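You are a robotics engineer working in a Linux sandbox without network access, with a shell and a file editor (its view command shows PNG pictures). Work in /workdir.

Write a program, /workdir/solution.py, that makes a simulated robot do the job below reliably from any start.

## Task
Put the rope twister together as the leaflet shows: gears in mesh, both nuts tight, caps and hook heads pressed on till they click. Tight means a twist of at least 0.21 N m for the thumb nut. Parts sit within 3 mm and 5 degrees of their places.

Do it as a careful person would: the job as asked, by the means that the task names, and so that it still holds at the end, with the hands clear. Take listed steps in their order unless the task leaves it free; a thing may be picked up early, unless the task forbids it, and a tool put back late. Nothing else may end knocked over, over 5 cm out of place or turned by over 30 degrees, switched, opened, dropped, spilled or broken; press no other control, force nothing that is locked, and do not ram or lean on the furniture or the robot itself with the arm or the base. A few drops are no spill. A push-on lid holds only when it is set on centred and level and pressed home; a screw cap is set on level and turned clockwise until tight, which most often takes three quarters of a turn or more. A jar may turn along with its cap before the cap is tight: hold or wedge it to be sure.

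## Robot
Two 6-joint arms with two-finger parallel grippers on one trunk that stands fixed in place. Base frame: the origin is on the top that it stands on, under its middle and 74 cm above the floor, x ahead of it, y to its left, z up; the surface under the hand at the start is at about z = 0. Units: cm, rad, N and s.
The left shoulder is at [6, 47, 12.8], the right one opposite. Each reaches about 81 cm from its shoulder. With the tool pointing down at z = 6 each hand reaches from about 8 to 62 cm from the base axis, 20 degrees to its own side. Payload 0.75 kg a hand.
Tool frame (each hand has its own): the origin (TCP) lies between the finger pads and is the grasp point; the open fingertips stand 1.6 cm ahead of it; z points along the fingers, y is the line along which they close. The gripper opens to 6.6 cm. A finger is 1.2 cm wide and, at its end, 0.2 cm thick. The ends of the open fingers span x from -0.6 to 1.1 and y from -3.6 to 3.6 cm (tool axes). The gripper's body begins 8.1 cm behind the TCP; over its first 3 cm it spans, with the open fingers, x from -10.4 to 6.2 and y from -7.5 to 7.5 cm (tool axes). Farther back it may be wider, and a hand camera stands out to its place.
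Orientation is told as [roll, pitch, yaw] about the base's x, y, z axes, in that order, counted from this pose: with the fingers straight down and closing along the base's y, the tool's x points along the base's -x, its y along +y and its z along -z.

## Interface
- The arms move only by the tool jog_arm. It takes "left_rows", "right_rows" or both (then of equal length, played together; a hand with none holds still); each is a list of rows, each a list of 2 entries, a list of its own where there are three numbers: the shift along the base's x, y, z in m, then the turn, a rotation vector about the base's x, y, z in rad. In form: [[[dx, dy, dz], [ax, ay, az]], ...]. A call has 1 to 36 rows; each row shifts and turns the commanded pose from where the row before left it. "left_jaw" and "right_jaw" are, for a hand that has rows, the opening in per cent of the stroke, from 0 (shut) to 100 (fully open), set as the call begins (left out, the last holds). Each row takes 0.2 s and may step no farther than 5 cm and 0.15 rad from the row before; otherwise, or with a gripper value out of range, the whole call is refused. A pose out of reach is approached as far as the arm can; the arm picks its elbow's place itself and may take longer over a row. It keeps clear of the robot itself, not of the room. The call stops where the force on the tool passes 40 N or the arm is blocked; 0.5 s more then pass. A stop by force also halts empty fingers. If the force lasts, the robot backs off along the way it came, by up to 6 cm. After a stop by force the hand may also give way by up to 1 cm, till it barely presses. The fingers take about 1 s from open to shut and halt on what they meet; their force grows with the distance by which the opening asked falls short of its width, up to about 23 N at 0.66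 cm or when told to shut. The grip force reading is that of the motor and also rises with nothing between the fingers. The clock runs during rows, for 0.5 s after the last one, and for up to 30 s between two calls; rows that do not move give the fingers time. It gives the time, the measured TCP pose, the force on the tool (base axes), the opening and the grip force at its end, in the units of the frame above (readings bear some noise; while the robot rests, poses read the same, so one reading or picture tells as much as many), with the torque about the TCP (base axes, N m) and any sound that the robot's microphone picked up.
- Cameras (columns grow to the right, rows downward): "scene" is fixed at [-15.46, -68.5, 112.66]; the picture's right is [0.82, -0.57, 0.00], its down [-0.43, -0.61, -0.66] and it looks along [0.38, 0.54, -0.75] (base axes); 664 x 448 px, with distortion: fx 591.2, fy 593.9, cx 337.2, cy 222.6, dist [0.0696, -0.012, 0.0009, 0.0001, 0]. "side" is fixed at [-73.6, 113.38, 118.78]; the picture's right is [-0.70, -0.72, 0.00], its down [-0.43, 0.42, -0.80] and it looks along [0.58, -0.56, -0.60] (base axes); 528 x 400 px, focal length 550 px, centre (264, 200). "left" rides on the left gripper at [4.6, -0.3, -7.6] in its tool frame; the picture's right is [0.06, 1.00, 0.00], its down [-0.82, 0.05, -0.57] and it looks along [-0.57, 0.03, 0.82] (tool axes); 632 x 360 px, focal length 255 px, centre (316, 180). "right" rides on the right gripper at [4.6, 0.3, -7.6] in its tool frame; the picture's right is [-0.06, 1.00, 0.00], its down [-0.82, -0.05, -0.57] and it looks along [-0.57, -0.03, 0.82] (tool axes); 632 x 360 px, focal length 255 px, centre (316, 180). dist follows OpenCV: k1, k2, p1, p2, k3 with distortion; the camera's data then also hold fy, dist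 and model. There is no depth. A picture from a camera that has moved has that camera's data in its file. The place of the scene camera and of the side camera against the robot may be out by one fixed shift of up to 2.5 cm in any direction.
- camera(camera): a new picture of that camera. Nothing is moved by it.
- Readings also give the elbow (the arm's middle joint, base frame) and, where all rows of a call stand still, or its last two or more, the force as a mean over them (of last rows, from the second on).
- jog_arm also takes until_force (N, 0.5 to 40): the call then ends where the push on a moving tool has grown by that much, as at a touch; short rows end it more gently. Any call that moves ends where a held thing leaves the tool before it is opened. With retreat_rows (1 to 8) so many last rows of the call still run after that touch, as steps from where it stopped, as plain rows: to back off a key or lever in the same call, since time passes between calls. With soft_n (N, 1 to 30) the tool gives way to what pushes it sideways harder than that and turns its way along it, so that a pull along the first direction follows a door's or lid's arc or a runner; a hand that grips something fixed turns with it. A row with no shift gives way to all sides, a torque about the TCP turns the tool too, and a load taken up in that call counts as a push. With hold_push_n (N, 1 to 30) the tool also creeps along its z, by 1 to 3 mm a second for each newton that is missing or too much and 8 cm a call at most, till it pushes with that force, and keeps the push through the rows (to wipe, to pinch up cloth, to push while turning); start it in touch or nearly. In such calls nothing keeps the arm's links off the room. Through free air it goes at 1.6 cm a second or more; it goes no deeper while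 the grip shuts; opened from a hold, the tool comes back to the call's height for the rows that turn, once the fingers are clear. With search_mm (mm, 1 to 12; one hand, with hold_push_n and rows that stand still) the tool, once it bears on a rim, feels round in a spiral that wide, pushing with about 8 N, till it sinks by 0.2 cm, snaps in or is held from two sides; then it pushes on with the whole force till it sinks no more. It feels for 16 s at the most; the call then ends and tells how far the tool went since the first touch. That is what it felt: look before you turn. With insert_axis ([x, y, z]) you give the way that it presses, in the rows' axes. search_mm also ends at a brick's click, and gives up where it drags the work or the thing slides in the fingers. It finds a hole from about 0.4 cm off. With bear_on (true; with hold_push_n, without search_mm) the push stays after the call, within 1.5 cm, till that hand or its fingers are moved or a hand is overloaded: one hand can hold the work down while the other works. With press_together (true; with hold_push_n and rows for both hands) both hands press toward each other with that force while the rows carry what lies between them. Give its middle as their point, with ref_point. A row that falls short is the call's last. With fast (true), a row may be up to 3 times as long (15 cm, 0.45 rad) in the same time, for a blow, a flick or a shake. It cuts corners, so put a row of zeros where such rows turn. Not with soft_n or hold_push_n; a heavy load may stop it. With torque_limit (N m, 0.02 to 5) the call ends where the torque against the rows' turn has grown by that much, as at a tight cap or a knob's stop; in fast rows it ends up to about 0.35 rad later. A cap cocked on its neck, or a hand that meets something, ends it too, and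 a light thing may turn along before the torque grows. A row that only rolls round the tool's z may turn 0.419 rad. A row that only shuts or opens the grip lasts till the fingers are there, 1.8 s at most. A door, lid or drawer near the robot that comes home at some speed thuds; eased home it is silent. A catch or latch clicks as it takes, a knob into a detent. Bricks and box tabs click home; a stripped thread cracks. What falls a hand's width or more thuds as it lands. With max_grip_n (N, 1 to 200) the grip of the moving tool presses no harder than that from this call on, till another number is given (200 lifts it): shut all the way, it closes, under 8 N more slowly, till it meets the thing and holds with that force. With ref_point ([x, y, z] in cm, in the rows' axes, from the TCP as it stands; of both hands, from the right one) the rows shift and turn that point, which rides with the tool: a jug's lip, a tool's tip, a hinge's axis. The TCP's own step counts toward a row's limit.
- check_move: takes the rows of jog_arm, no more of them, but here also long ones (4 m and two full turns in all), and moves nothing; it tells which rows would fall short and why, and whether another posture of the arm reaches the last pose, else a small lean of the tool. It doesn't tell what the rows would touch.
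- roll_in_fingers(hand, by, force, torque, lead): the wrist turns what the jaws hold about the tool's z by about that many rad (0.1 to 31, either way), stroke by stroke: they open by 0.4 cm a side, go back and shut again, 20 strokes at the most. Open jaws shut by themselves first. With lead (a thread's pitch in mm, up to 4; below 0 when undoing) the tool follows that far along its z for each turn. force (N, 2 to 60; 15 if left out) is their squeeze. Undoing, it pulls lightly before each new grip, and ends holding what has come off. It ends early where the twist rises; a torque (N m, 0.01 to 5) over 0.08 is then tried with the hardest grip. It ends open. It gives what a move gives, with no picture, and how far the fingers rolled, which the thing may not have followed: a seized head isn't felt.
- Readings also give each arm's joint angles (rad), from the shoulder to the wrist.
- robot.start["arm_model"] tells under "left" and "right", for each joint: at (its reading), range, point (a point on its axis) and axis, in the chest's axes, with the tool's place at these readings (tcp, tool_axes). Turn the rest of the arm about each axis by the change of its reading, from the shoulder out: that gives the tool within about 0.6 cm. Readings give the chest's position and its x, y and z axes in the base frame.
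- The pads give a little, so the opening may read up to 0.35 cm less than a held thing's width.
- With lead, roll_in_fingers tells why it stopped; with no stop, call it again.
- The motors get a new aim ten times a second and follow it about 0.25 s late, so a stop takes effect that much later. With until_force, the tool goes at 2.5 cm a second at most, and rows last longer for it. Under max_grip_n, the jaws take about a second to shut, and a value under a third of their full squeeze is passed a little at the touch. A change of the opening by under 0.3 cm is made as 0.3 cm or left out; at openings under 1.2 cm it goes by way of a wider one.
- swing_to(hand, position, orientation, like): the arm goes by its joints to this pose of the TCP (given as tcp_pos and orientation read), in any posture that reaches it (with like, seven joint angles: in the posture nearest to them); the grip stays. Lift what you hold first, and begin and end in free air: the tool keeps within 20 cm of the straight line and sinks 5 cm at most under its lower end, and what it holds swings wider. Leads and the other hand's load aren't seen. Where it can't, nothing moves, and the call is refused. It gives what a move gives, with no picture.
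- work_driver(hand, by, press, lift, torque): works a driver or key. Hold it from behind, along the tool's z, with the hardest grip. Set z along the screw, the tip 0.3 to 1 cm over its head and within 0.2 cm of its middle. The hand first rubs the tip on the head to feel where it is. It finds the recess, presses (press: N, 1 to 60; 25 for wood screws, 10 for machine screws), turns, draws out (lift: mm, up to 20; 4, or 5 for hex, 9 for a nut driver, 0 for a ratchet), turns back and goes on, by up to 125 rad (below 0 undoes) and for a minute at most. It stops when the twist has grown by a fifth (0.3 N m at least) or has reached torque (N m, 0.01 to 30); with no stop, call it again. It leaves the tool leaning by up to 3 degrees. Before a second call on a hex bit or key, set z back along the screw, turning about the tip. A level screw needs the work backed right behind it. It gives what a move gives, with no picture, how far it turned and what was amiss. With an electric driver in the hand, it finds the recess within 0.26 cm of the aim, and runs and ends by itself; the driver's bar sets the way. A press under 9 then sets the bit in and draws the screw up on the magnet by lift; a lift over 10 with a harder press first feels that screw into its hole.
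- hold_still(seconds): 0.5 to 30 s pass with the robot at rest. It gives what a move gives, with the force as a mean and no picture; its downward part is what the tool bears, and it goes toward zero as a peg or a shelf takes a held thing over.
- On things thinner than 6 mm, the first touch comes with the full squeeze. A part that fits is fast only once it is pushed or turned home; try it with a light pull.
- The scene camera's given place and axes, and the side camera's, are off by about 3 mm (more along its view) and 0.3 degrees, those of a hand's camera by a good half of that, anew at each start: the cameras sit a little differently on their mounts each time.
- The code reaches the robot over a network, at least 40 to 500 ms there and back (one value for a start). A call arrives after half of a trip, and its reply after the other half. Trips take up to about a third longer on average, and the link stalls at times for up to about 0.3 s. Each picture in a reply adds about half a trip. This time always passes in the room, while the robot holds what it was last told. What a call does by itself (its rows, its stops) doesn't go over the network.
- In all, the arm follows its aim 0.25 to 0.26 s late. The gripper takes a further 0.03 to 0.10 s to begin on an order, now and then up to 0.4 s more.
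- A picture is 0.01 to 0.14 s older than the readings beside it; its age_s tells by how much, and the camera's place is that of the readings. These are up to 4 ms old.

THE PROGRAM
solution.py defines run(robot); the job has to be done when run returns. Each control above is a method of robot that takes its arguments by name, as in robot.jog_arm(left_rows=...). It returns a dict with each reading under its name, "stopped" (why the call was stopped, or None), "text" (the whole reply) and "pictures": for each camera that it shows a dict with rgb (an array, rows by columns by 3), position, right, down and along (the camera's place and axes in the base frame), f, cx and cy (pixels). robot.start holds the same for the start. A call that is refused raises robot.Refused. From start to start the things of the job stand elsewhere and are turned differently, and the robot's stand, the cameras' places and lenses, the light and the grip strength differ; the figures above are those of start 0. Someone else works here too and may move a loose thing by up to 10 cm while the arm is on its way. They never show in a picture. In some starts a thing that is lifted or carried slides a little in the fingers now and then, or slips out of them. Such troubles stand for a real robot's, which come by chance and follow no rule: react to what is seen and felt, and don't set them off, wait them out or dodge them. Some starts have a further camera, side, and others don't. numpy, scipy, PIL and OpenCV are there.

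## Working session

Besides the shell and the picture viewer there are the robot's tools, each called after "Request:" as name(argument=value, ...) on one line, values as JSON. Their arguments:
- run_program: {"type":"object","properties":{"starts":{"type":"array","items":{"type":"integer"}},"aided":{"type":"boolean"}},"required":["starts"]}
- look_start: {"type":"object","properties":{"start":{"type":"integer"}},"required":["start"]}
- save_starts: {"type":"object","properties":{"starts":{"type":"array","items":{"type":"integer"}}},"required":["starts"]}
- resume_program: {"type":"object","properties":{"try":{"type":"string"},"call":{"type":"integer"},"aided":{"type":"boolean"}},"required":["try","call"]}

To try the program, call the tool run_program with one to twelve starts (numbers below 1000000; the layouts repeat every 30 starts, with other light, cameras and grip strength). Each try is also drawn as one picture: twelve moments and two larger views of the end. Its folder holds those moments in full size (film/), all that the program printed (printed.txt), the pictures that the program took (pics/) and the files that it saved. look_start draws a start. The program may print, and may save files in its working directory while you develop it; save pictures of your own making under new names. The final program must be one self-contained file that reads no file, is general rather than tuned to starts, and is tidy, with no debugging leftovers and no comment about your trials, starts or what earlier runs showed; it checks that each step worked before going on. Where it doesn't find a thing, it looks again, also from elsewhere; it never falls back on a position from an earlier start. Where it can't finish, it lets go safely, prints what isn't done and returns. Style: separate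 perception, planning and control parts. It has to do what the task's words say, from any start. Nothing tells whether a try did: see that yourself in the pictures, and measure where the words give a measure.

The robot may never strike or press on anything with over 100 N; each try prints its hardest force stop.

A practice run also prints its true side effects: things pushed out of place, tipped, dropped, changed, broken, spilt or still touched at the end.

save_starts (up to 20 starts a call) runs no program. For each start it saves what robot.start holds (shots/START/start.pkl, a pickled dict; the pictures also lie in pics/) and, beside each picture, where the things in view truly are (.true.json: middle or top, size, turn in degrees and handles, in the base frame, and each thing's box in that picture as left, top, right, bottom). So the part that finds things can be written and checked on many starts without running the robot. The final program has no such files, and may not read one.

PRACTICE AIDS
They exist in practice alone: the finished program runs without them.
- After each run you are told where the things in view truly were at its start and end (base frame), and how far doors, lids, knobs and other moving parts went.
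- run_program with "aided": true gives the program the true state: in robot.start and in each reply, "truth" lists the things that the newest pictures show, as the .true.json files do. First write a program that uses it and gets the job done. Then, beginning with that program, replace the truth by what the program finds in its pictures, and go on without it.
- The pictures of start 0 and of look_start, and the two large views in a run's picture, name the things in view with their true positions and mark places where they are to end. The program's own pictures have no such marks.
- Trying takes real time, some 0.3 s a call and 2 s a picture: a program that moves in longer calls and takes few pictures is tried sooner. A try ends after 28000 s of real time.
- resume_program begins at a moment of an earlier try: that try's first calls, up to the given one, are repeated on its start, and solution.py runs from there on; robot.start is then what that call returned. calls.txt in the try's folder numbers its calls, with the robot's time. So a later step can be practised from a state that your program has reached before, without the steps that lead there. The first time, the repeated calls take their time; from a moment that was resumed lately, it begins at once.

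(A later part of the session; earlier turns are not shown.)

```bash
cd /workdir; sed -n 368,384p runs/026_start10/log.txt | cut -c1-260; echo; sed -n 392,450p runs/026_start8/log.txt | cut -c1-240; cat src/d_arm_model.py
```

```text
# 272 t469 jog_ l 9 [-0.03  0.04 -2.8 ]  -> [33.83, 22.16, 3.87] F [-0.2, -0.5, 18.5] op 1.65  
LOWER spacer True h 0.07 (0.0 0.4 0.7|2 -9 -0)
# 273 t470 jog_ l 1 [-0.04  0.03  0.37]  -> [33.83, 22.16, 3.87] F [-0.5, 1.0, 11.2] op 1.65  
# 274 t472 jog_ l 1 [0. 0. 0.] {'left_jaw': 37.88} -> [33.84, 22.17, 3.88] F [0.3, -0.2, -0.7] op 2.55  
# 275 t474 jog_ l 6 [ 0.39 -0.39  6.93]  -> [33.78, 22.01, 9.08] F [0.1, -0.5, -5.0] op 2.55  
  sight l (0.0 -0.1 0.1|0 0 -0)
INSPECT spacer h -0.09 tilt 0.2 1.00 TRUE [34.0, 22.3, 2.5] yaw -168.0 tilt 0
== checkpoint 276 filled 6 spacer real 491 cpu 37
PICK spacer left [18.79 43.81 0.00] yaw -0 tilt 0.0 lean 0.00 cost 0.3 
# 277 t478 jog_ l 16 [-14.92  21.06  -1.98] {'left_jaw': 51.52} -> [19.11, 42.87, 8.7] F [5.9, -2.4, 1.5] op 3.35  
  sight l (0.0 -0.0 0.0|-0 -0 0)
  again True 0.70 [18.87 43.93 0.02] yaw -0 tilt 0.0 (0.8 1.2 0.2|-0 0 -0) TRUE [18.9, 43.7, 0.7] yaw -125.0 tilt 0
# 279 t480 jog_ l 10 [ 0.26  0.73 -4.41]  -> [19.84, 43.17, 7.28] F [-1.9, -1.9, 3.7] op 3.35  left hand out of reach, approached as far as the arm can: row 4 (row 4: the arm would meet the robot's body; short by 0.8 cm and 0.035 rad)
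   miss (7.3 -0.5 34.1|-8 -48 1) 0.29
  sight l (0.0 -0.0 0.1|-0 -0 -0)
  again True 0.77 [18.91 43.91 -0.06] yaw -0 tilt 0.1 (0.4 -0.2 -0.8|0 1 -0) TRUE [18.9, 43.7, 0.7] yaw -125.0 tilt 0
# 281 t482 jog_ l 10 [-0.72  0.05 -3.47]  -> [19.77, 43.14, 7.09] F [-2.2, -0.4, 2.4] op 3.35  left hand out of reach, approached as far as the arm can: row 2 (row 2: the arm would meet the robot's body; short by 0.4 cm and 0.017 rad)

# 277 t505 jog_ l 11 [ 0.39  0.01 -5.05]  -> [7.48, 33.05, 5.73] F [0.5, 0.3, 4.7] op 3.4  left hand out of reach, approached as far as the arm can: row 7 (row 7: the arm would meet the robot's body; short by 0.3 cm and 0.0 rad)
   miss (4.0 -1.8 22.6|-16 -27 -7) 0.29
  again True 0.68 [7.84 33.93 -0.09] yaw -0 tilt 0.1 (-0.0 0.4 0.1|0 -0 -0) TRUE [8.0, 33.5, 0.7] yaw -172.0 tilt 0
# 279 t508 jog_ l 10 [-0.31  0.29 -2.21]  -> [6.97, 33.07, 5.62] F [0.8, -0.6, 3.0] op 3.4  left hand out of reach, approached as far as the arm can: row 5 (row 5: the arm would meet the robot's body; short by 0.4 cm and 0.0 rad)
   miss (-1.3 -1.5 21.1|-13 11 9) 0.29
# 280 t509 jog_ l 10 [ 0.2   0.24 -2.09]  -> [6.97, 33.21, 5.65] F [-0.7, 0.9, 3.2] op 3.4  left hand out of reach, approached as far as the arm can: row 5 (row 5: the arm would meet the robot's body; short by 0.4 cm and 0.0 rad)
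   miss (-1.3 0.0 21.4|3 19 0) 0.29
# 281 t511 jog_ l 10 [ 0.21  0.1  -2.13]  -> [7.0, 33.17, 5.7] F [1.0, -0.6, 3.9] op 3.4  left hand out of reach, approached as far as the arm can: row 5 (row 5: the arm would meet the robot's body; short by 0.4 cm and 0.0 rad)
   miss (-0.9 -0.5 21.9|-12 11 3) 0.29
# 282 t513 jog_ l 10 [ 0.17  0.14 -2.17]  -> [6.98, 33.09, 5.62] F [1.1, 0.1, 4.5] op 3.4  left hand out of reach, approached as far as the arm can: row 6 (row 6: the arm would meet the robot's body; short by 0.4 cm and 0.0 rad)
   miss (-1.3 -1.4 21.2|-5 8 -4) 0.29
# 283 t514 jog_ l 7 [ 0.18  0.15 -3.93]  -> [6.97, 33.11, 5.6] F [0.9, -0.3, 4.2] op 3.4  left hand out of reach, approached as far as the arm can: row 1 (row 1: the arm would meet the robot's body; short by 0.5 cm and 0.0 rad)
   descended (-1.2 -1.2 39.7|-4 7 -4) 0.27
!! TROUBLE the fingers did not get round the spacer
# 285 t516 jog_ l 1 [-0.1  -0.12  3.91]  -> [6.83, 33.46, 8.72] F [-1.3, -0.2, -3.5] op 3.4  
# 286 t517 jog_ l 1 [0. 0. 0.] {'left_jaw': 64.39} -> [6.9, 33.46, 8.96] F [-1.5, -0.2, -4.1] op 4.29  
# 287 t519 jog_ l 6 [-0.36 -0.07  9.21]  -> [6.53, 33.13, 18.09] F [0.9, -1.3, -4.5] op 4.29  
# 288 t522 jog_ l 12 [ 23.19 -16.25  -6.94] {'left_jaw': 100.0} -> [29.62, 16.78, 11.53] F [-1.1, 0.5, 2.8] op 6.6  
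  sight l (0.0 -0.0 0.0|0 0 -0)
INSPECT spacer none 0.29 TRUE [39.0, 17.3, 2.5] yaw 85.0 tilt 0
PICK spacer left [7.86 33.92 -0.08] yaw -0 tilt 0.1 lean 0.00 cost 0.0 
# 290 t526 jog_ l 11 [-22.23  15.78  -1.11] {'left_jaw': 51.52} -> [7.42, 32.39, 10.68] F [1.7, -4.4, 1.6] op 3.4  
  sight l (-0.0 0.1 -0.0|0 0 0)
  again True 0.79 [7.99 33.94 -0.20] yaw -0 tilt 0.1 (1.3 0.1 -1.2|-1 0 0) TRUE [8.0, 33.5, 0.7] yaw -172.0 tilt 0
# 292 t529 jog_ l 11 [ 0.73  0.84 -6.37]  -> [7.99, 33.22, 5.8] F [1.1, 1.6, 3.9] op 3.4  left hand out of reach, approached as far as the arm can: row 8 (row 8: the arm would meet the robot's body; short by 0.4 cm and 0.0 rad)
   miss (4.4 -0.9 24.1|-40 -32 -4) 0.29
  sight l (0.0 -0.0 0.0|-0 -0 0)
  again True 0.70 [7.91 33.93 -0.08] yaw -0 tilt 0.1 (-0.7 -0.0 1.2|0 -2 -0) TRUE [8.0, 33.5, 0.7] yaw -172.0 tilt 0
# 294 t531 jog_ l 10 [-0.44  0.17 -2.26]  -> [7.49, 33.25, 5.5] F [1.4, -0.2, 4.6] op 3.4  left hand out of reach, approached as far as the arm can: row 5 (row 5: the arm would meet the robot's body; short by 0.3 cm and 0.0 rad)
   miss (-0.0 -0.3 20.0|-1 7 8) 0.29
# 295 t533 jog_ l 10 [ 0.08  0.11 -1.98]  -> [7.33, 33.24, 5.42] F [1.0, 0.9, 4.5] op 3.4  left hand out of reach, approached as far as the arm can: row 6 (row 6: the arm would meet the robot's body; short by 0.4 cm and 0.0 rad)
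   miss (-1.5 -0.4 19.1|-1 12 -1) 0.29
# 296 t535 jog_ l 10 [ 0.22  0.12 -1.89]  -> [7.39, 33.22, 5.48] F [-0.2, 0.3, 4.6] op 3.4  left hand out of reach, approached as far as the arm can: row 5 (row 5: the arm would meet the robot's body; short by 0.3 cm and 0.0 rad)
   miss (-1.0 -0.5 19.7|-5 11 1) 0.29
# 297 t537 jog_ l 10 [ 0.17  0.14 -1.95]  -> [7.44, 33.26, 5.6] F [1.5, 1.0, 4.4] op 3.4  left hand out of reach, approached as far as the arm can: row 6 (row 6: the arm would meet the robot's body; short by 0.4 cm and 0.0 rad)
   miss (-0.5 -0.3 20.7|-2 14 5) 0.29
# 298 t538 jog_ l 7 [ 0.17  0.15 -3.89]  -> [7.43, 33.27, 5.57] F [1.9, -0.3, 4.6] op 3.4  left hand out of reach, approached as far as the arm can: row 1 (row 1: the arm would meet the robot's body; short by 0.6 cm and 0.0 rad)
   descended (-0.6 -0.3 39.1|-2 14 5) 0.27
  sight l (-0.0 -0.0 0.0|0 -0 0)
!! TROUBLE the fingers did not get round the spacer
# 300 t540 jog_ l 1 [-0.1  -0.14  3.86]  -> [7.34, 33.46, 8.67] F [0.2, -0.5, -4.8] op 3.4  
# 301 t541 jog_ l 1 [0. 0. 0.] {'left_jaw': 64.39} -> [7.36, 33.43, 8.91] F [1.1, -0.4, -5.9] op 4.29  
# 302 t543 jog_ l 6 [-0.36 -0.26  9.19]  -> [6.95, 32.98, 17.96] F [1.1, -1.4, -4.4] op 4.29  
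# 303 t546 jog_ l 12 [ 22.74 -16.21  -6.88] {'left_jaw': 100.0} -> [29.39, 16.73, 11.46] F [-0.3, 1.5, 1.8] op 6.6  
  sight l (0.0 -0.0 -0.0|-0 -0 -0)
INSPECT spacer none 0.34 TRUE [39.0, 17.3, 2.5] yaw 85.0 tilt 0
PICK spacer left [7.92 33.95 -0.05] yaw -0 tilt 0.2 lean 0.00 cost 0.4 
# 305 t550 jog_ l 11 [-22.26  15.66  -1.29] {'left_jaw': 51.52} -> [7.52, 32.35, 10.5] F [2.2, -4.4, 1.7] op 3.4  
  again True 0.84 [7.89 33.92 -0.04] yaw -0 tilt 0.0 (-0.3 -0.3 0.1|-1 3 0) TRUE [8.0, 33.5, 0.7] yaw -172.0 tilt 0
# 307 t553 jog_ l 11 [-0.06  0.71 -6.02]  -> [7.28, 32.95, 4.43] F [0.3, 0.5, 4.5] op 3.4  
   miss (-1.1 -2.8 8.7|-52 -1 -9) 0.29
  again True 0.80 [7.86 34.01 0.14] yaw -0 tilt 0.1 (-0.3 1.0 1.8|-2 -1 0) TRUE [8.0, 33.5, 0.7] yaw -172.0 tilt 0
# 309 t557 jog_ l 11 [ 0.1   0.4  -0.68]  -> [7.43, 33.43, 3.77] F [-0.6, -0.7, 4.2] op 3.4  
   miss (0.7 0.9 0.3|2 -2 -3) 0.29
# 310 t558 jog_ l 4 [ 0.09  0.07 -1.87]  -> [7.46, 33.45, 3.46] F [-1.2, -0.2, 4.0] op 3.4  left hand out of reach, approached as far as the arm can: row 2 (row 2: the arm would meet the robot's body; short by 0.4 cm and 0.0 rad)
   descended (0.8 1.1 16.0|4 -2 -5) 0.27
!! TROUBLE the fingers did not get round the spacer
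# 312 t560 jog_ l 1 [-0.04 -0.04  1.57]  -> [7.33, 33.89, 4.4] F [0.4, 0.8, -6.4] op 3.4  
# 313 t561 jog_ l 1 [0. 0. 0.] {'left_jaw': 64.39} -> [7.29, 33.89, 4.45] F [0.7, -1.3, 0.4] op 4.29  


# ======================================================================================
# Perception: where the hands truly are
# ======================================================================================

class Chain:
    """An arm's nominal kinematics, in the terms of its motor readings."""

    UPRIGHT, FOLDED = 1.375, 3.337

    def __init__(self, start, hand):
        model = start["arm_model"][hand]
        self.used = [i for i, axis in enumerate(model["axis"]) if any(axis)]
        chest = pose(np.array(start["chest axes"]).T, start["chest position"])
        self.zero = np.array(model["at"])[self.used]
        self.limits = np.array(model["range"])[self.used]
        self.points = apply(chest, np.array(model["point"])[self.used])
        self.axes = unit(np.array(model["axis"])[self.used] @ chest[:3, :3].T)
        self.end = chest @ pose(Rotation.from_matrix(np.array(model["tool_axes"]).T).as_matrix(), model["tcp"])
        self.shoulder = self.points[1]
        self.upper_arm, self.forearm = norm(self.points[2] - self.points[1]), norm(self.points[4] - self.points[2])
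        self.hand_length = norm(self.end[:3, 3] - self.points[4])

    def links(self, joints):
        """The tool's pose, and a point on each joint's axis with its direction."""
        rotation, shift = np.eye(3), np.zeros(3)
        points, axes = np.empty((6, 3)), np.empty((6, 3))
        for i, angle in enumerate(joints - self.zero):
            points[i], axes[i] = rotation @ self.points[i] + shift, rotation @ self.axes[i]
            rotation = rotation @ turn(self.axes[i] * angle)
            shift = points[i] - rotation @ self.points[i]
        return pose(rotation, shift) @ self.end, points, axes

    def tool(self, joints):
        return self.links(joints)[0]

    def motion(self, joints):
        """The tool's shift and turn per unit turn of each joint."""
        tool, points, axes = self.links(joints)
        return np.vstack([np.cross(axes, tool[:3, 3] - points).T, axes.T])

    def solve(self, goal, joints, forward=None):
        """The joints near the given ones that put the tool at the goal, or None."""
        joints = np.array(joints, float)
        for _ in range(40):
            error = difference(goal, (forward or self.tool)(joints))
            if np.abs(error * (1, 1, 1, 20, 20, 20)).max() < 1e-3:
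                return joints
            step = np.linalg.lstsq(self.motion(joints), error, rcond=1e-4)[0]
            joints += step * min(1, 0.4 / np.abs(step).max())
        return None

    def allowed(self, joints, margin):
        inside = (joints > self.limits[:, 0] + margin) & (joints < self.limits[:, 1] - margin)
        return joints if inside.all() else None

    def wrist(self, goal):
        return goal[:3, 3] - self.hand_length * goal[:3, 2] - self.shoulder

    def stretch(self, goal):
        """The share of its full length to which the arm has to stretch for a goal."""
        return norm(self.wrist(goal)) / (self.upper_arm + self.forearm)

    def posture(self, goal):
        """The joints that put the tool at the goal with the elbow up, or None."""
        wrist = self.wrist(goal)
        if self.stretch(goal) > 0.992:
            return None
        spans = self.upper_arm, self.forearm, norm(wrist)
        elbow = np.arccos(np.clip((spans[0] ** 2 + spans[1] ** 2 - spans[2] ** 2) / (2 * spans[0] * spans[1]), -1, 1))
        rise = np.arctan2(wrist[2], norm(wrist[:2])) + np.arcsin(spans[1] * np.sin(elbow) / spans[2])
        heading = np.sign(self.axes[0, 2]) * np.arctan2(wrist[1], wrist[0])
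        joints = np.array([heading, self.UPRIGHT - rise, self.FOLDED - elbow, 0, 0, 0])
        straight, _, axes = self.links(joints)
        bend = np.cross(axes[4], straight[:3, 2])
        along, down, aside = np.array([straight[:3, 2], bend, np.cross(axes[3], bend)]) @ goal[:3, 2]
        joints[3:5] = np.arctan2(aside, down), np.arctan2(np.hypot(aside, down), along)
        unrolled, _, axes = self.links(joints)
        joints[5] = turn_vector(goal[:3, :3] @ unrolled[:3, :3].T) @ axes[5]
        return joints

    def read(self, reply, hand):
        """The joints that agree best with the read joints and the read tool pose."""
        joints = np.array(reply[hand + "_joint angles"])[self.used]
        told = pose(Rotation.from_euler("xyz", reply[hand + "_orientation"]).as_matrix() @ FINGERS_DOWN,
                    reply[hand + "_tcp_pos"])
        trust = np.repeat([100, 2000], 3)
        rows = np.vstack([self.motion(joints) * trust[:, None], 1600 * np.eye(6)])
        errors = np.r_[difference(told, self.tool(joints)) * trust, np.zeros(6)]
        return joints + np.linalg.lstsq(rows, errors, rcond=None)[0]

    def loads(self, joints):
        """The weight's torque on each joint, roughly, and that of a weight on the camera's side."""
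        tool, points, axes = self.links(joints)
        centres = np.vstack([points[0], (points[1:5] + points[2:6]) / 2, tool[:3, 3] - 13 * tool[:3, 2]])
        masses = np.array([0, 0.8, 0.9, 0.5, 0.3, 0.6])
        borne = np.cumsum(masses[::-1])[::-1]
        levers = np.cumsum((masses[:, None] * centres)[::-1], axis=0)[::-1] - borne[:, None] * points
        return (0.1 * (axes[:, 1] * levers[:, 0] - axes[:, 0] * levers[:, 1]),
                axes[:, 1] * tool[0, 0] - axes[:, 0] * tool[1, 0])


class Calibration:
    """Maps an arm's motor readings to the true pose of its tool and its camera."""

    OFFSETS, SAG, SIDE_SAG, GAIN, STAND, MOUNT = (slice(6 * i, 6 * i + 6) for i in range(6))
    LENS = slice(36, 40)
    SPREAD = np.r_[0.002, 0.015, 0.02, 0.06, 0.02, 0.03, np.full(6, 0.003), np.full(6, 0.002), np.full(6, 0.005),
                   3, 3, 0.15, 0.004, 0.004, 0.1, 0.03, 0.03, 0.05, 0.002, 0.002, 0.002, 1.5, 0.7, 0.7, 0.003]
    SCATTER = np.r_[0.015, 0.015, 0.015, 0.001, 0.001, 0.001]
    BATCH = 7

    def __init__(self, chain, hand):
        self.chain, self.hand, self.foot = chain, hand, upright(*chain.shoulder[:2])
        self.expected = np.zeros(len(self.SPREAD))
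        self.x = self.expected.copy()
        self.information = np.diag(self.SPREAD ** -2)
        self.sightings, self.count = [], 0

    def mount(self, x=None):
        return NOMINAL_MOUNT[self.hand] @ nudge((self.x if x is None else x)[self.MOUNT])

    def tool(self, joints, x=None, loads=None):
        x = self.x if x is None else x
        weight, side = self.chain.loads(joints) if loads is None else loads
        bent = (joints + x[self.OFFSETS] + x[self.SAG] * weight + x[self.SIDE_SAG] * side
                + x[self.GAIN] * (joints - self.chain.zero))
        return self.stand(x) @ self.chain.tool(bent)

    def stand(self, x=None):
        """The move from where the arm is meant to stand to where it does."""
        return self.foot @ nudge((self.x if x is None else x)[self.STAND]) @ inverse(self.foot)

    def footing(self):
        return (self.stand() @ self.foot)[:2, 3]

    def anchor(self):
        """Moves the frame so that this arm's foot stands where it is meant to. Returns that move."""
        stand = nudge(self.x[self.STAND])
        back = inverse(upright(*stand[:2, 3], 0, yaw_of(stand)))
        change = difference(back @ stand, np.eye(4)) - self.x[self.STAND]
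        self.x[self.STAND] += change
        self.expected[self.STAND] += change
        move = self.foot @ back @ inverse(self.foot)
        self.sightings = [(joints, loads, move @ seen, *rest) for joints, loads, seen, *rest in self.sightings]
        return move

    def stretch(self, goal):
        return self.chain.stretch(inverse(self.stand()) @ goal)

    def rough_solve(self, goal):
        """About the joints that put the true tool at the goal, or None if they are near their limits."""
        joints = self.chain.posture(inverse(self.stand()) @ goal)
        return None if joints is None else self.chain.allowed(joints - self.x[self.OFFSETS], 0.2)

    def solve(self, goal):
        """The joints, with the elbow up and within their limits, that put the true tool at the goal, or None."""
        joints = self.chain.posture(inverse(self.stand()) @ goal)
        joints = None if joints is None else self.chain.solve(goal, joints, self.tool)
        return None if joints is None else self.chain.allowed(joints, 0.04)

    def locate(self, picture):
        """Gives a picture the pose, lens and finger mask that this calibration predicts."""
        picture.pose = self.tool(picture.joints) @ self.mount()
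        picture.lens = picture.given_lens + self.x[self.LENS]
        picture.cover_fingers(self.mount())

    def learn_mount(self, pictures):
        """Finds the camera's seat on the hand from the fingers' edges."""
        views = [(p, Fingers(p.opening), lambda x: inverse(NOMINAL_MOUNT[self.hand] @ nudge(x)), ()) for p in pictures]
        for picture in pictures:
            picture.open = np.ones_like(picture.open)
        fit = fit_edges(views, np.zeros(6), (0.17, 0.17, 0.25, 0.003, 0.003, 0.003), (16, 12, 8, 4, 2, 1.5))
        self.expected[self.MOUNT] = self.x[self.MOUNT] = fit.x
        return fit.support > 0.6

    def add_sighting(self, picture, matches, base, to_camera):
        """Learns from what a picture of the base says about the camera's pose and lens."""
        errors, slopes = jacobian(
            lambda v: matches.misfit(picture, nudge(v) @ to_camera, picture.lens + v[6:]), np.zeros(10))
        root = np.sqrt(matches.weights / (1 + (errors / PIXEL_NOISE) ** 2)) / (3 * PIXEL_NOISE)
        square = np.linalg.qr(np.c_[slopes, errors] * root[:, None], mode="r")[:10]
        blur = square[:, :6] * self.SCATTER
        square = np.linalg.solve(np.linalg.cholesky(np.eye(10) + blur @ blur.T), square)
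        self.sightings.append((picture.joints, self.chain.loads(picture.joints), base @ inverse(to_camera),
                               picture.lens - picture.given_lens, square))
        self.count += 1
        for _ in range(2):
            information = self.refit()
        if self.count >= self.BATCH:
            self.expected, self.information, self.sightings = self.x.copy(), information, []

    def refit(self):
        """One step of the fit to the open sightings; the older ones are summed up in the expectation."""
        def misfit(x):
            mount, rows = self.mount(x), []
            for joints, loads, seen, lens, square in self.sightings:
                change = inverse(self.tool(joints, x, loads) @ mount) @ seen
                rows.append(square @ np.r_[change[:3, 3], cv2.Rodrigues(change[:3, :3])[0].ravel(),
                                           x[self.LENS] - lens, 1])
            return np.concatenate(rows)
        errors, slopes = jacobian(misfit, self.x, 1e-4)
        trust = np.repeat(1 / (1 + np.sum(errors.reshape(-1, 10) ** 2, axis=1) / 60), 10)
        information = slopes.T @ (slopes * trust[:, None]) + self.information
        self.x = self.x - np.linalg.solve(
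            information, slopes.T @ (trust * errors) + self.information @ (self.x - self.expected))
        return information
```

```bash
cd /workdir; grep -h 'out of reach' runs/026_*/log.txt | sed 's/.*(row [0-9]*: //; s/;.*//' | sort | uniq -c; for s in 3 4 5 6 7 8 9 10 11 12; do echo -n "$s:$(grep -c 'out of reach' runs/026_start$s/log.txt) "; done; echo; sed -n 432,506p runs/026_start3/log.txt | cut -c1-250
```

```text
     19 the arm would meet the robot's body
3:0 4:0 5:0 6:0 7:0 8:13 9:0 10:6 11:0 12:0 
# 300 t468 jog_ l 1 [0. 0. 0.] {'left_jaw': 68.18} -> [34.21, 22.54, 11.66] F [0.3, 0.8, -5.7] op 4.54  
# 301 t471 jog_ l 14 [0. 0. 0.]  -> [34.44, 22.29, 12.03] F [8.0, -6.0, 1.2] op 4.54  
  roll J6 2.79 twist 0.02 op 4.54 lag 11
# 302 t474 jog_ l 10 [-0.47  0.34 -4.52]  -> [33.99, 22.66, 8.83] F [1.5, -0.8, 3.6] op 4.54  
   miss (0.0 0.5 -0.0|4 -7 -4) 0.67
# 303 t476 jog_ l 5 [-0.05  0.06 -2.78]  -> [33.89, 22.66, 6.14] F [1.4, -0.9, 4.0] op 4.54  
   descended (-1.2 0.3 1.0|4 -7 -6) 0.66
# 304 t477 jog_ l 1 [0. 0. 0.] {'left_jaw': 0.0} -> [33.95, 22.74, 6.04] F [-0.6, 0.5, 7.8] op 2.78  
# 305 t486 jog_ l 28 [-0. -0.  0.] {'torque_limit': 0.12} -> [33.93, 22.67, 5.81] F [2.6, -2.4, 7.7] op 2.72  
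  roll J6 -2.77 twist 0.04 op 2.72 lag -28
# 306 t487 jog_ l 1 [-0.06 -0.08  0.06]  -> [33.93, 22.67, 5.81] F [4.4, -2.0, 7.6] op 2.72  
# 307 t488 jog_ l 1 [0. 0. 0.] {'left_jaw': 68.18} -> [33.98, 22.8, 5.75] F [3.6, -0.3, 6.0] op 4.45  
# 308 t492 jog_ l 14 [ 0.  0. -0.]  -> [30.89, 19.23, 5.78] F [-16.4, -29.1, 3.7] op 4.1  
  roll J6 2.73 twist 0.82 op 4.10 lag 73
# 309 t493 jog_ l 12 [ 0.06  0.02 -0.06]  -> [31.28, 19.42, 6.99] F [1.5, -2.3, 3.7] op 4.29 stopped in row 5 (left hand): the force on the tool passed its limit at 40 N (the readings are from after the stop); the commanded pose is now the measured o
!! TROUBLE the left arm was stopped near its goal
# 310 t494 jog_ l 1 [0. 0. 0.]  -> [31.19, 19.33, 6.91] F [2.0, -0.4, 3.7] op 4.29  stops so far: 1, the hardest at 40 N
# 311 t495 jog_ l 1 [0. 0. 0.] {'left_jaw': 77.88} -> [31.17, 19.35, 6.86] F [0.1, 0.1, 1.7] op 5.09  stops so far: 1, the hardest at 40 N
# 312 t497 jog_ l 6 [-0.05 -0.18  5.84]  -> [30.85, 19.33, 10.98] F [0.2, 0.9, -6.2] op 5.09  stops so far: 1, the hardest at 40 N
# 313 t502 jog_ l 24 [ 2.96  3.15 -2.46] {'left_jaw': 100.0} -> [33.92, 22.19, 10.1] F [2.3, -2.6, 3.3] op 6.59  stops so far: 1, the hardest at 40 N
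  sight l (0.0 0.0 -0.0|-0 0 0)
INSPECT thumb nut h 0.64 tilt 0.5 0.91 TRUE [34.0, 22.3, 5.5] yaw 141.0 tilt 0
# 315 t504 jog_ l 1 [0. 0. 0.] {'left_jaw': 68.18} -> [33.93, 22.22, 10.06] F [1.1, -1.1, 2.3] op 4.48  stops so far: 1, the hardest at 40 N
# 316 t506 jog_ l 8 [-0.    0.01 -0.  ]  -> [33.97, 22.32, 9.97] F [0.9, -0.7, 2.6] op 4.48  stops so far: 1, the hardest at 40 N
  roll J6 2.79 twist 0.01 op 4.48 lag 14
# 317 t508 jog_ l 10 [-0.37  0.4  -2.49]  -> [33.74, 22.72, 7.72] F [1.5, -0.4, 4.3] op 4.48  stops so far: 1, the hardest at 40 N
   miss (-2.4 1.1 -11.3|20 17 -7) 0.67
# 318 t511 jog_ l 12 [ 0.26 -0.14  1.1 ]  -> [33.97, 22.52, 8.84] F [2.6, -0.2, 4.4] op 4.48  stops so far: 1, the hardest at 40 N
   miss (-0.2 -0.9 0.1|0 -6 2) 0.67
# 319 t513 jog_ l 5 [-0.05  0.06 -2.79]  -> [33.93, 22.54, 6.1] F [1.9, -1.0, 4.2] op 4.48  stops so far: 1, the hardest at 40 N
   descended (-0.6 -0.9 0.7|1 -6 0) 0.66
# 320 t514 jog_ l 1 [0. 0. 0.] {'left_jaw': 0.0} -> [34.0, 22.61, 6.0] F [1.1, 0.8, 7.5] op 2.78  stops so far: 1, the hardest at 40 N
# 321 t523 jog_ l 28 [-0. -0.  0.] {'torque_limit': 0.12} -> [34.01, 22.63, 5.83] F [5.4, -5.0, 11.4] op 2.78  stops so far: 1, the hardest at 40 N
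  roll J6 -2.78 twist 0.01 op 2.78 lag -21
# 322 t524 jog_ l 1 [0.02 0.02 0.02]  -> [34.01, 22.63, 5.83] F [6.3, -3.8, 10.9] op 2.78  stops so far: 1, the hardest at 40 N
# 323 t525 jog_ l 1 [0. 0. 0.] {'left_jaw': 68.18} -> [34.05, 22.81, 5.76] F [5.6, -0.6, 7.0] op 4.45  stops so far: 1, the hardest at 40 N
# 324 t528 jog_ l 14 [ 0.  0. -0.]  -> [30.89, 19.29, 5.73] F [-16.5, -31.1, 3.0] op 4.06  stops so far: 1, the hardest at 40 N
  roll J6 2.73 twist 0.93 op 4.06 lag 72
# 325 t530 jog_ l 12 [-0.01  0.06 -0.02]  -> [31.13, 19.52, 6.9] F [1.3, -1.3, 3.2] op 4.32 stopped in row 5 (left hand): the force on the tool passed its limit at 40 N (the readings are from after the stop); the commanded pose is now the measured on
!! TROUBLE the left arm was stopped near its goal
# 326 t531 jog_ l 1 [0. 0. 0.]  -> [31.06, 19.51, 6.82] F [1.2, 0.3, 3.7] op 4.32  stops so far: 2, the hardest at 40 N
# 327 t531 jog_ l 1 [0. 0. 0.] {'left_jaw': 78.33} -> [31.04, 19.52, 6.77] F [-0.6, 0.8, 3.1] op 5.12  stops so far: 2, the hardest at 40 N
# 328 t533 jog_ l 6 [-0.01 -0.14  5.83]  -> [30.69, 19.52, 10.78] F [-1.4, -0.9, -4.8] op 5.12  stops so far: 2, the hardest at 40 N
# 329 t539 jog_ l 24 [ 3.08  2.99 -2.36] {'left_jaw': 100.0} -> [33.9, 22.2, 10.0] F [-0.6, 0.6, 1.6] op 6.59  stops so far: 2, the hardest at 40 N
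  sight l (0.0 0.0 -0.0|-0 0 0)
INSPECT thumb nut h 0.50 tilt 0.8 0.89 TRUE [34.0, 22.4, 5.4] yaw 161.0 tilt 0
# 331 t540 jog_ l 1 [0. 0. 0.] {'left_jaw': 68.18} -> [33.96, 22.25, 9.98] F [-0.2, -1.0, 2.4] op 4.51  stops so far: 2, the hardest at 40 N
# 332 t542 jog_ l 8 [-0.    0.01 -0.  ]  -> [34.03, 22.33, 9.93] F [0.8, 0.0, 0.5] op 4.51  stops so far: 2, the hardest at 40 N
  roll J6 2.81 twist 0.01 op 4.51 lag -7
# 333 t545 jog_ l 10 [-0.37  0.4  -2.49]  -> [33.7, 22.67, 7.77] F [1.7, -1.7, 4.1] op 4.51  stops so far: 2, the hardest at 40 N
   miss (-2.8 0.6 -10.6|17 9 -3) 0.67
# 334 t548 jog_ l 12 [ 0.3  -0.09  1.04]  -> [34.07, 22.52, 8.81] F [1.9, -1.3, 4.4] op 4.51  stops so far: 2, the hardest at 40 N
   miss (0.9 -0.9 -0.2|-1 -1 2) 0.67
# 335 t549 jog_ l 5 [-0.05  0.06 -2.77]  -> [34.0, 22.59, 6.07] F [1.1, -0.8, 3.2] op 4.51  stops so far: 2, the hardest at 40 N
   descended (0.0 -0.3 0.3|-0 -1 2) 0.66
# 336 t550 jog_ l 1 [0. 0. 0.] {'left_jaw': 0.0} -> [34.01, 22.61, 6.0] F [0.7, 0.5, 6.6] op 2.72  stops so far: 2, the hardest at 40 N
# 337 t559 jog_ l 29 [-0. -0.  0.] {'torque_limit': 0.12} -> [34.01, 22.61, 5.82] F [5.9, -5.0, 11.3] op 2.72  stops so far: 2, the hardest at 40 N
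  roll J6 -2.78 twist 0.01 op 2.72 lag -20
# 338 t560 jog_ l 1 [-0.07  0.01  0.02]  -> [34.01, 22.61, 5.82] F [2.4, -1.4, 4.8] op 2.72  stops so far: 2, the hardest at 40 N
# 339 t560 jog_ l 1 [0. 0. 0.] {'left_jaw': 68.18} -> [33.99, 22.62, 5.81] F [1.4, -0.1, 1.3] op 4.51  stops so far: 2, the hardest at 40 N
# 340 t564 jog_ l 14 [ 0.  0. -0.]  -> [30.9, 19.26, 5.71] F [-15.2, -31.8, 4.4] op 4.1  stops so far: 2, the hardest at 40 N
  roll J6 2.73 twist 0.87 op 4.10 lag 75
# 341 t567 jog_ l 12 [-0.02  0.08 -0.02]  -> [33.98, 22.75, 6.07] F [1.2, -2.2, 3.8] op 4.51  stops so far: 2, the hardest at 40 N
   miss (-0.2 1.3 0.2|5 11 0) 0.66
# 342 t568 jog_ l 1 [0. 0. 0.] {'left_jaw': 0.0} -> [33.95, 22.79, 5.96] F [1.8, -1.5, 11.7] op 2.82  stops so far: 2, the hardest at 40 N
# 343 t576 jog_ l 28 [-0. -0.  0.] {'torque_limit': 0.12} -> [33.88, 22.68, 5.78] F [5.1, -3.1, 11.2] op 2.82  stops so far: 2, the hardest at 40 N
  roll J6 -2.77 twist 0.00 op 2.82 lag -32
# 344 t577 jog_ l 1 [-0.07 -0.16  0.08]  -> [33.87, 22.68, 5.78] F [4.3, -2.5, 3.1] op 2.82  stops so far: 2, the hardest at 40 N
# 345 t578 jog_ l 1 [0. 0. 0.] {'left_jaw': 68.18} -> [33.98, 22.88, 5.79] F [3.6, 0.7, 6.3] op 4.45  stops so far: 2, the hardest at 40 N
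# 346 t581 jog_ l 14 [ 0.  0. -0.]  -> [30.9, 19.35, 5.69] F [-16.4, -29.3, 5.1] op 4.06  stops so far: 2, the hardest at 40 N
  roll J6 2.73 twist 0.75 op 4.06 lag 68
# 347 t582 jog_ l 12 [ 0.09  0.03 -0.11]  -> [31.01, 19.48, 6.73] F [1.2, -0.3, 3.4] op 4.26 stopped in row 5 (left hand): the force on the tool passed its limit at 40 N (the readings are from after the stop); the commanded pose is now the measured o
!! TROUBLE the left arm was stopped near its goal
# 348 t583 jog_ l 1 [0. 0. 0.]  -> [30.92, 19.4, 6.56] F [0.9, -0.4, 4.4] op 4.26  stops so far: 3, the hardest at 40 N
# 349 t584 jog_ l 1 [0. 0. 0.] {'left_jaw': 77.42} -> [30.91, 19.45, 6.5] F [-0.9, 1.4, 1.9] op 5.06  stops so far: 3, the hardest at 40 N
```

```bash
cd /workdir; cat src/b_models.py | sed -n 1,232p
```

```text
# ======================================================================================
# Models of the things
# ======================================================================================

class Prism:
    """An upright solid: a flat outline between two heights."""

    GRID = 0.04

    def __init__(self, outline, low, high, spacing=0.15, rims=(True, True)):
        self.low, self.high, self.rims = low, high, rims
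        self.outline = np.asarray(outline, float)
        self.points, self.tangents = self._resample(spacing)
        self.corner = self.outline.min(axis=0) - 0.6
        size = np.ceil((self.outline.max(axis=0) + 0.6 - self.corner) / self.GRID).astype(int)
        mask = np.zeros(size[::-1], np.uint8)
        cv2.fillPoly(mask, [np.round((self.outline - self.corner) / self.GRID * 16).astype(np.int32)], 1, shift=4)
        self.field = self.GRID * signed_distance(mask)

    def _resample(self, spacing):
        closed = np.vstack([self.outline, self.outline[:1]])
        run = np.r_[0, np.cumsum(np.linalg.norm(np.diff(closed, axis=0), axis=1))]
        count = int(run[-1] / spacing)
        at = (np.arange(count) + 0.5) * run[-1] / count

        def point(s):
            return np.stack([np.interp(s % run[-1], run, c) for c in closed.T], axis=1)
        chord = point(at + 0.4 * spacing) - point(at - 0.4 * spacing)
        straight = np.linalg.norm(chord, axis=1) > 0.76 * spacing
        return point(at)[straight], unit(chord[straight])

    def distance(self, xy):
        """The signed distance from the outline, negative inside."""
        cell = (xy - self.corner) / self.GRID
        held = np.clip(cell, 0, np.array(self.field.shape[::-1]) - 1)
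        index = np.rint(held).astype(int)
        return self.field[index[..., 1], index[..., 0]] + self.GRID * np.linalg.norm(cell - held, axis=-1)

    def gap(self, start, end):
        """How near the flat segments from start to end come to the outline."""
        share = np.linspace(0, 1, 10)[:, None, None]
        return self.distance(start + share * (end - start)).min(axis=0)

    def edges(self, eye):
        """Points and tangents of the edges that face the eye."""
        outward = np.c_[self.tangents[:, 1], -self.tangents[:, 0]]
        facing = np.sum(outward * (eye[:2] - self.points), axis=1) > 0
        keep = [facing & self.rims[0], np.full(len(facing), self.rims[1])]
        points = [np.c_[self.points[k], np.full(k.sum(), z)] for k, z in zip(keep, (self.low, self.high))]
        return np.vstack(points), np.vstack([np.c_[self.tangents[k], np.zeros(k.sum())] for k in keep])


class Drum(Prism):
    """An upright cylinder; its top rim may be chamfered."""

    def __init__(self, radius, low, high, centre=(0, 0), rims=(True, True), chamfer=0.0):
        self.low, self.high, self.rims = low, high, rims
        self.radius, self.centre, self.chamfer = radius, np.array(centre, float), chamfer
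        angles = np.linspace(0, 2 * np.pi, max(14, int(radius * 42)), endpoint=False)
        self.outline = self.points = self.centre + polar(radius, angles)
        self.tangents = polar(1.0, angles + np.pi / 2)

    def distance(self, xy):
        return np.linalg.norm(xy - self.centre, axis=-1) - self.radius

    def gap(self, start, end):
        run = end - start
        share = np.sum((self.centre - start) * run, axis=1) / np.maximum(np.sum(run * run, axis=1), 1e-12)
        return self.distance(start + np.clip(share, 0, 1)[:, None] * run)

    def edges(self, eye):
        points, tangents = super().edges(eye)
        away = eye[:2] - self.centre
        top = points[:, 2] == self.high
        if self.chamfer:
            radial = unit(points[top, :2] - self.centre)
            beyond = self.radius - radial @ away
            outer = (beyond > 0) & (beyond < eye[2] - self.high)
            points[top, 2] -= self.chamfer * outer
            points[top, :2] -= self.chamfer * radial * ~outer[:, None]
        length = self.high - self.chamfer - self.low
        if norm(away) > 2 * self.radius and length > 0.3:
            heights = self.low + np.arange(0.12, length - 0.08, 0.18)
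            for side in (-1, 1):
                angle = np.arctan2(away[1], away[0]) + side * np.arccos(self.radius / norm(away))
                flank = np.tile(self.centre + polar(self.radius, angle), (len(heights), 1))
                points = np.vstack([points, np.c_[flank, heights]])
                tangents = np.vstack([tangents, np.tile(UP * side, (len(heights), 1))])
        return points, tangents


class Shape:
    """A thing made of upright solids, with round marks (bores, screw heads) on their tops."""

    def __init__(self, solids, marks=()):
        self.solids = solids
        self.marks = [Drum(r, z, z, (x, y), rims=(False, True)) for x, y, z, r in marks]
        self.radius = max(np.linalg.norm(s.outline, axis=1).max() for s in solids)
        self.height = max(s.high for s in solids)
        self.levels = np.array([(s.low, s.high) for s in solids])
        self.boxes = np.array([(s.outline.min(axis=0), s.outline.max(axis=0)) for s in solids])

    def hides(self, points, eye, margin):
        """Which of the points lie behind this shape, grown by the margin, as seen from the eye."""
        hidden = np.zeros(len(points), bool)
        ray = eye - points
        rise = np.where(np.abs(ray[:, 2]) < 1e-6, 1e-6, ray[:, 2])
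        levels = self.levels[..., None] + [[-margin], [margin]]
        shares = np.clip(np.sort((levels - points[:, 2]) / rise, axis=1), 0, 1)
        ends = points[:, :2] + shares[..., None] * ray[:, :2]
        near = (shares[:, 1] > shares[:, 0]) & np.all(
            (ends.max(axis=1) > self.boxes[:, :1] - margin) & (ends.min(axis=1) < self.boxes[:, 1:] + margin), axis=2)
        for i in np.flatnonzero(near.any(axis=1)):
            hidden[near[i]] |= self.solids[i].gap(*ends[i][:, near[i]]) < margin
        return hidden

    def edges(self, eye):
        """Points, tangents and feature numbers of the edges that the eye sees."""
        found = [feature.edges(eye) for feature in self.solids + self.marks]
        points, tangents = np.vstack([f[0] for f in found]), np.vstack([f[1] for f in found])
        feature = np.repeat(np.arange(len(found)), [len(f[0]) for f in found])
        seen = ~self.hides(points, eye, -0.07)
        return points[seen], tangents[seen], feature[seen]


BASE_TOP = 1.8
PIN_CIRCLE = 5.2
CRANK_AXLE = np.array([6.8, 0.0])
SHORT_PINS = polar(PIN_CIRCLE, np.radians([60, 180, 300]))
STUDS = polar(PIN_CIRCLE, np.radians([120, 240]))
AXLE_HEIGHT, PIN_HEIGHT, STUD_HEIGHT = 4.4, 1.1, 3.3
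BASE_OUTLINE = np.array([[-8.5, -8], [12.5, -8], [12.5, 8], [-8.5, 8]])

BASE = Shape(
    [Prism(BASE_OUTLINE, -1.6, 0, spacing=0.3)]
    + [Drum(0.4, 0, AXLE_HEIGHT, c, chamfer=0.1) for c in ((0, 0), CRANK_AXLE)]
    + [Drum(0.25, 0, PIN_HEIGHT, c, chamfer=0.1) for c in SHORT_PINS]
    + [Drum(0.38, 0, STUD_HEIGHT, c, chamfer=0.08) for c in STUDS],
    [(x, y, 0.0, 0.43) for x in (-7.25, 11.25) for y in (-6.75, 6.75)])


def toothed(count, tip, root_width):
    """The outline of a gear of module 0.4, with a tooth on its x axis."""
    pitch = 0.2 * count
    flank = np.array([[np.sqrt((pitch - 0.5) ** 2 - root_width ** 2), root_width], [pitch, 0.255], [tip, 0.07]])
    tooth = np.vstack([flank * (1, -1), flank[::-1]])
    return np.vstack([tooth @ turn(UP * 2 * np.pi * k / count)[:2, :2].T for k in range(count)])


def lobed(count, radius, depth):
    angles = np.linspace(0, 2 * np.pi, 80, endpoint=False)
    return polar(radius + depth * np.cos(count * angles), angles)


def ring_sector(inner, outer, half_angle):
    angles = np.linspace(-half_angle, half_angle, 90)
    return np.vstack([polar(outer, angles), polar(inner, angles[::-1])])


@dataclass(frozen=True, eq=False)
class Kind:
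    """A kind of part. It looks the same after a turn by its period (0: after any turn).

    The fingers close on it over its width, with their tips at the grip point. Its top is lighter
    and yellower than the table by amounts within the two ranges of its tone."""
    name: str
    count: int
    shape: Shape
    width: float
    grip: tuple
    period: float = 0.0
    teeth: int = 0
    spike: Drum = None
    tone: tuple = ((-9, 9), (-9, 9))

    @cached_property
    def bulk(self):
        """The shape with what stands out of it but is too thin to fit."""
        return Shape(self.shape.solids + [self.spike] * bool(self.spike))

    @property
    def top(self):
        return self.bulk.height


CENTRE_GEAR = Kind("centre gear", 1, Shape(
    [Prism(toothed(18, 3.92, 0.305), 0.03, 1.18), Drum(1.185, 1.18, 3.4, chamfer=0.09)], [(0, 0, 3.4, 0.41)]),
    width=2.4, grip=(0, 0, 1.55), period=2 * np.pi / 18, teeth=18)
SMALL_GEAR = Kind("small gear", 3, Shape(
    [Prism(toothed(8, 1.94, 0.225), 0.03, 1.18, spacing=0.1), Drum(0.6, 1.18, 4.03, chamfer=0.15)]),
    width=1.2, grip=(0, 0, 1.7), period=2 * np.pi / 8, teeth=8)
CRANK_GEAR = Kind("crank gear", 1, Shape(
    [Prism(toothed(16, 3.54, 0.3), 0.04, 1.19), Drum(1.18, 1.19, 3.42, chamfer=0.09),
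     Prism([[0.85, -0.78], [4.2, -0.78], [4.2, 0.78], [0.85, 0.78]], 2.53, 3.31),
     Drum(0.85, 3.31, 6.41, (3.49, 0), chamfer=0.3)], [(0, 0, 3.42, 0.415)]),
    width=2.4, grip=(0, 0, 1.55), period=2 * np.pi, teeth=16)
SPACER = Kind("spacer", 2, Shape([Drum(0.895, 0, 1.22)], [(0, 0, 1.22, 0.455)]),
              width=1.8, grip=(0, 0, 0.35), tone=((-0.12, 9), (-9, 0.18)))
HORSESHOE = Kind("horseshoe plate", 1, Shape(
    [Prism(ring_sector(3.71, 6.73, 2.375), 0, 1.03, spacing=0.25)],
    [(*polar(PIN_CIRCLE, k * np.pi / 3), 1.03, 0.45 if k % 2 else 0.65) for k in range(-2, 3)]),
    width=3.0, grip=(PIN_CIRCLE, 0, 0.3), period=2 * np.pi)
NUT = Kind("thumb nut", 2, Shape(
    [Prism(lobed(5, 1.282, 0.137), 0.43, 1.77, spacing=0.12), Drum(0.9, 0, 0.43, rims=(True, False))],
    [(0, 0, 1.77, 0.42)]), width=2.85, grip=(0, 0, 0.45), period=2 * np.pi / 5)
CAP = Kind("axle cap", 2, Shape([Drum(0.875, 0, 1.5, chamfer=0.075)]),
           width=1.8, grip=(0, 0, 0.4), tone=((-9, -0.12), (-9, 0.18)))
HOOK = Kind("hook head", 3, Shape([Drum(1.0, 0, 2.05, chamfer=0.095)]),
            width=2.0, grip=(0, 0, 0.45), spike=Drum(0.85, 2.05, 4.1), tone=((-0.3, 9), (0.06, 9)))
KINDS = (CENTRE_GEAR, SMALL_GEAR, CRANK_GEAR, SPACER, HORSESHOE, NUT, CAP, HOOK)

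TRUNK, TRUNK_SETBACK = ((5.3, 10.0), (3.2, 99.0)), np.array([6.0, 0.0])
WORK_SPAN = 42.0
ARM_FOOT = ((10.6, 1.5), (6.8, 17.0))
LEAFLET_WIDTH, LEAFLET_DEPTH, LEAFLET_HEIGHT, LEAFLET_SLOPE = 42.0, 19.5, 26.5, 2.0


@dataclass(eq=False)
class Thing:
    kind: Kind
    pose: np.ndarray

    @property
    def xy(self):
        return self.pose[:2, 3]

    def covers(self, xy, margin=0.0):
        """Whether a spot lies under the thing, seen from above."""
        local = apply(inverse(self.pose), [*xy, 0])[:2]
        return min(solid.distance(local) for solid in self.kind.shape.solids) < margin
```

```bash
cd /workdir; grep -n 'checkpoint\|!!\|LOWER.*False\|stopped in\|STOCK' runs/026_start9/log.txt | cut -c1-200 | head -50
```

```text
75:STOCK missing {} leaflet [49.75 15.25] ce[14 24] sm[27 -5] sm[ 29 -20] sm[ 36 -22] cr[ 39 -11] sp[25 33] sp[46 11] ho[22 43] th[23 15] th[15 13] ax[45  0] ax[21  2] ho[ 47 -12] ho[35 32] ho[43 41]
76:== checkpoint 82 prepared real 127 cpu 15
113:== checkpoint 104 filled 1 centre gear real 163 cpu 17
151:== checkpoint 127 filled 2 small gear real 203 cpu 19
212:== checkpoint 167 filled 3 small gear real 278 cpu 22
272:== checkpoint 207 filled 4 small gear real 351 cpu 24
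340:== checkpoint 251 filled 5 crank gear real 464 cpu 33
377:== checkpoint 273 filled 6 spacer real 513 cpu 34
407:LOWER spacer False h 3.04 (1.0 -0.0 30.4|-2 -8 0)
435:== checkpoint 305 filled 7 spacer real 571 cpu 36
474:== checkpoint 329 filled 8 horseshoe plate real 631 cpu 43
576:# 394 t778 jog_ l 12 [ 1.99  2.44 -0.92]  -> [41.34, 19.5, 7.79] F [-3.9, 2.8, -1.0] op 4.52 stopped in row 12 (left hand): the force on the tool passed its limit at 46 N (the readings are from af
577:!! TROUBLE the left arm was stopped near its goal
594:# 406 t805 jog_ l 29 [-0.   -0.01 -0.  ] {'torque_limit': 0.12} -> [39.35, 17.31, 6.06] F [2.7, -2.8, 4.3] op 2.79 stopped in row 8 (left hand): the torque grew by the amount asked; the commanded 
626:# 423 t832 jog_ l 29 [-0.   -0.01 -0.  ] {'torque_limit': 0.12} -> [39.27, 17.19, 5.99] F [1.2, -0.6, 1.9] op 2.74 stopped in row 2 (left hand): the torque grew by the amount asked; the commanded 
648:== checkpoint 434 filled 9 thumb nut real 915 cpu 45
743:# 494 t1001 jog_ l 28 [-0.   -0.01 -0.  ] {'torque_limit': 0.12} -> [30.43, 17.13, 5.91] F [-1.8, 3.2, -5.9] op 2.74 stopped in row 27 (left hand): the torque grew by the amount asked; the command
767:== checkpoint 506 filled 10 thumb nut real 1109 cpu 47
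802:== checkpoint 527 filled 11 axle cap real 1142 cpu 48
866:== checkpoint 566 filled 12 axle cap real 1199 cpu 50
939:STOCK missing {'hook head': 1} leaflet [49.75 15.25] ho[ 47 -12] ho[43 41]
1019:STOCK missing {'hook head': 2} leaflet [49.75 15.25] ho[ 47 -12]
1074:LOWER hook head False h 0.64 (0.9 -2.9 11.9|-16 -12 -5)
1103:LOWER hook head False h 0.70 (0.3 -2.1 12.5|-16 -6 -13)
1132:LOWER hook head False h 0.97 (1.7 -1.6 15.2|-12 -23 -8)
1161:LOWER hook head False h 0.33 (-2.3 -2.0 8.8|-5 48 -29)
1190:LOWER hook head False h 0.92 (2.0 1.3 14.7|24 -62 -4)
1258:STOCK missing {'hook head': 3} leaflet [49.75 15.25] 
1259:!! TROUBLE no hook head is to be seen within reach
1298:STOCK missing {'hook head': 2} leaflet [49.75 15.25] ho[41  9]
1299:!! TROUBLE no hook head is to be seen within reach
1338:STOCK missing {'hook head': 3} leaflet [49.75 15.25] 
1339:!! TROUBLE no hook head is to be seen within reach
1378:STOCK missing {'hook head': 3} leaflet [49.75 15.25] 
1379:!! TROUBLE no hook head is to be seen within reach
1417:STOCK missing {'hook head': 3} leaflet [49.75 15.25] 
1418:!! TROUBLE no hook head is to be seen within reach
1457:STOCK missing {'hook head': 3} leaflet [49.75 15.25] 
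1458:!! TROUBLE no hook head is to be seen within reach
1498:STOCK missing {'hook head': 3} leaflet [49.75 15.25] 
1499:!! TROUBLE no hook head is to be seen within reach
1506:!! TROUBLE the hook head would not go home (no hook head is to be seen within reach)
```

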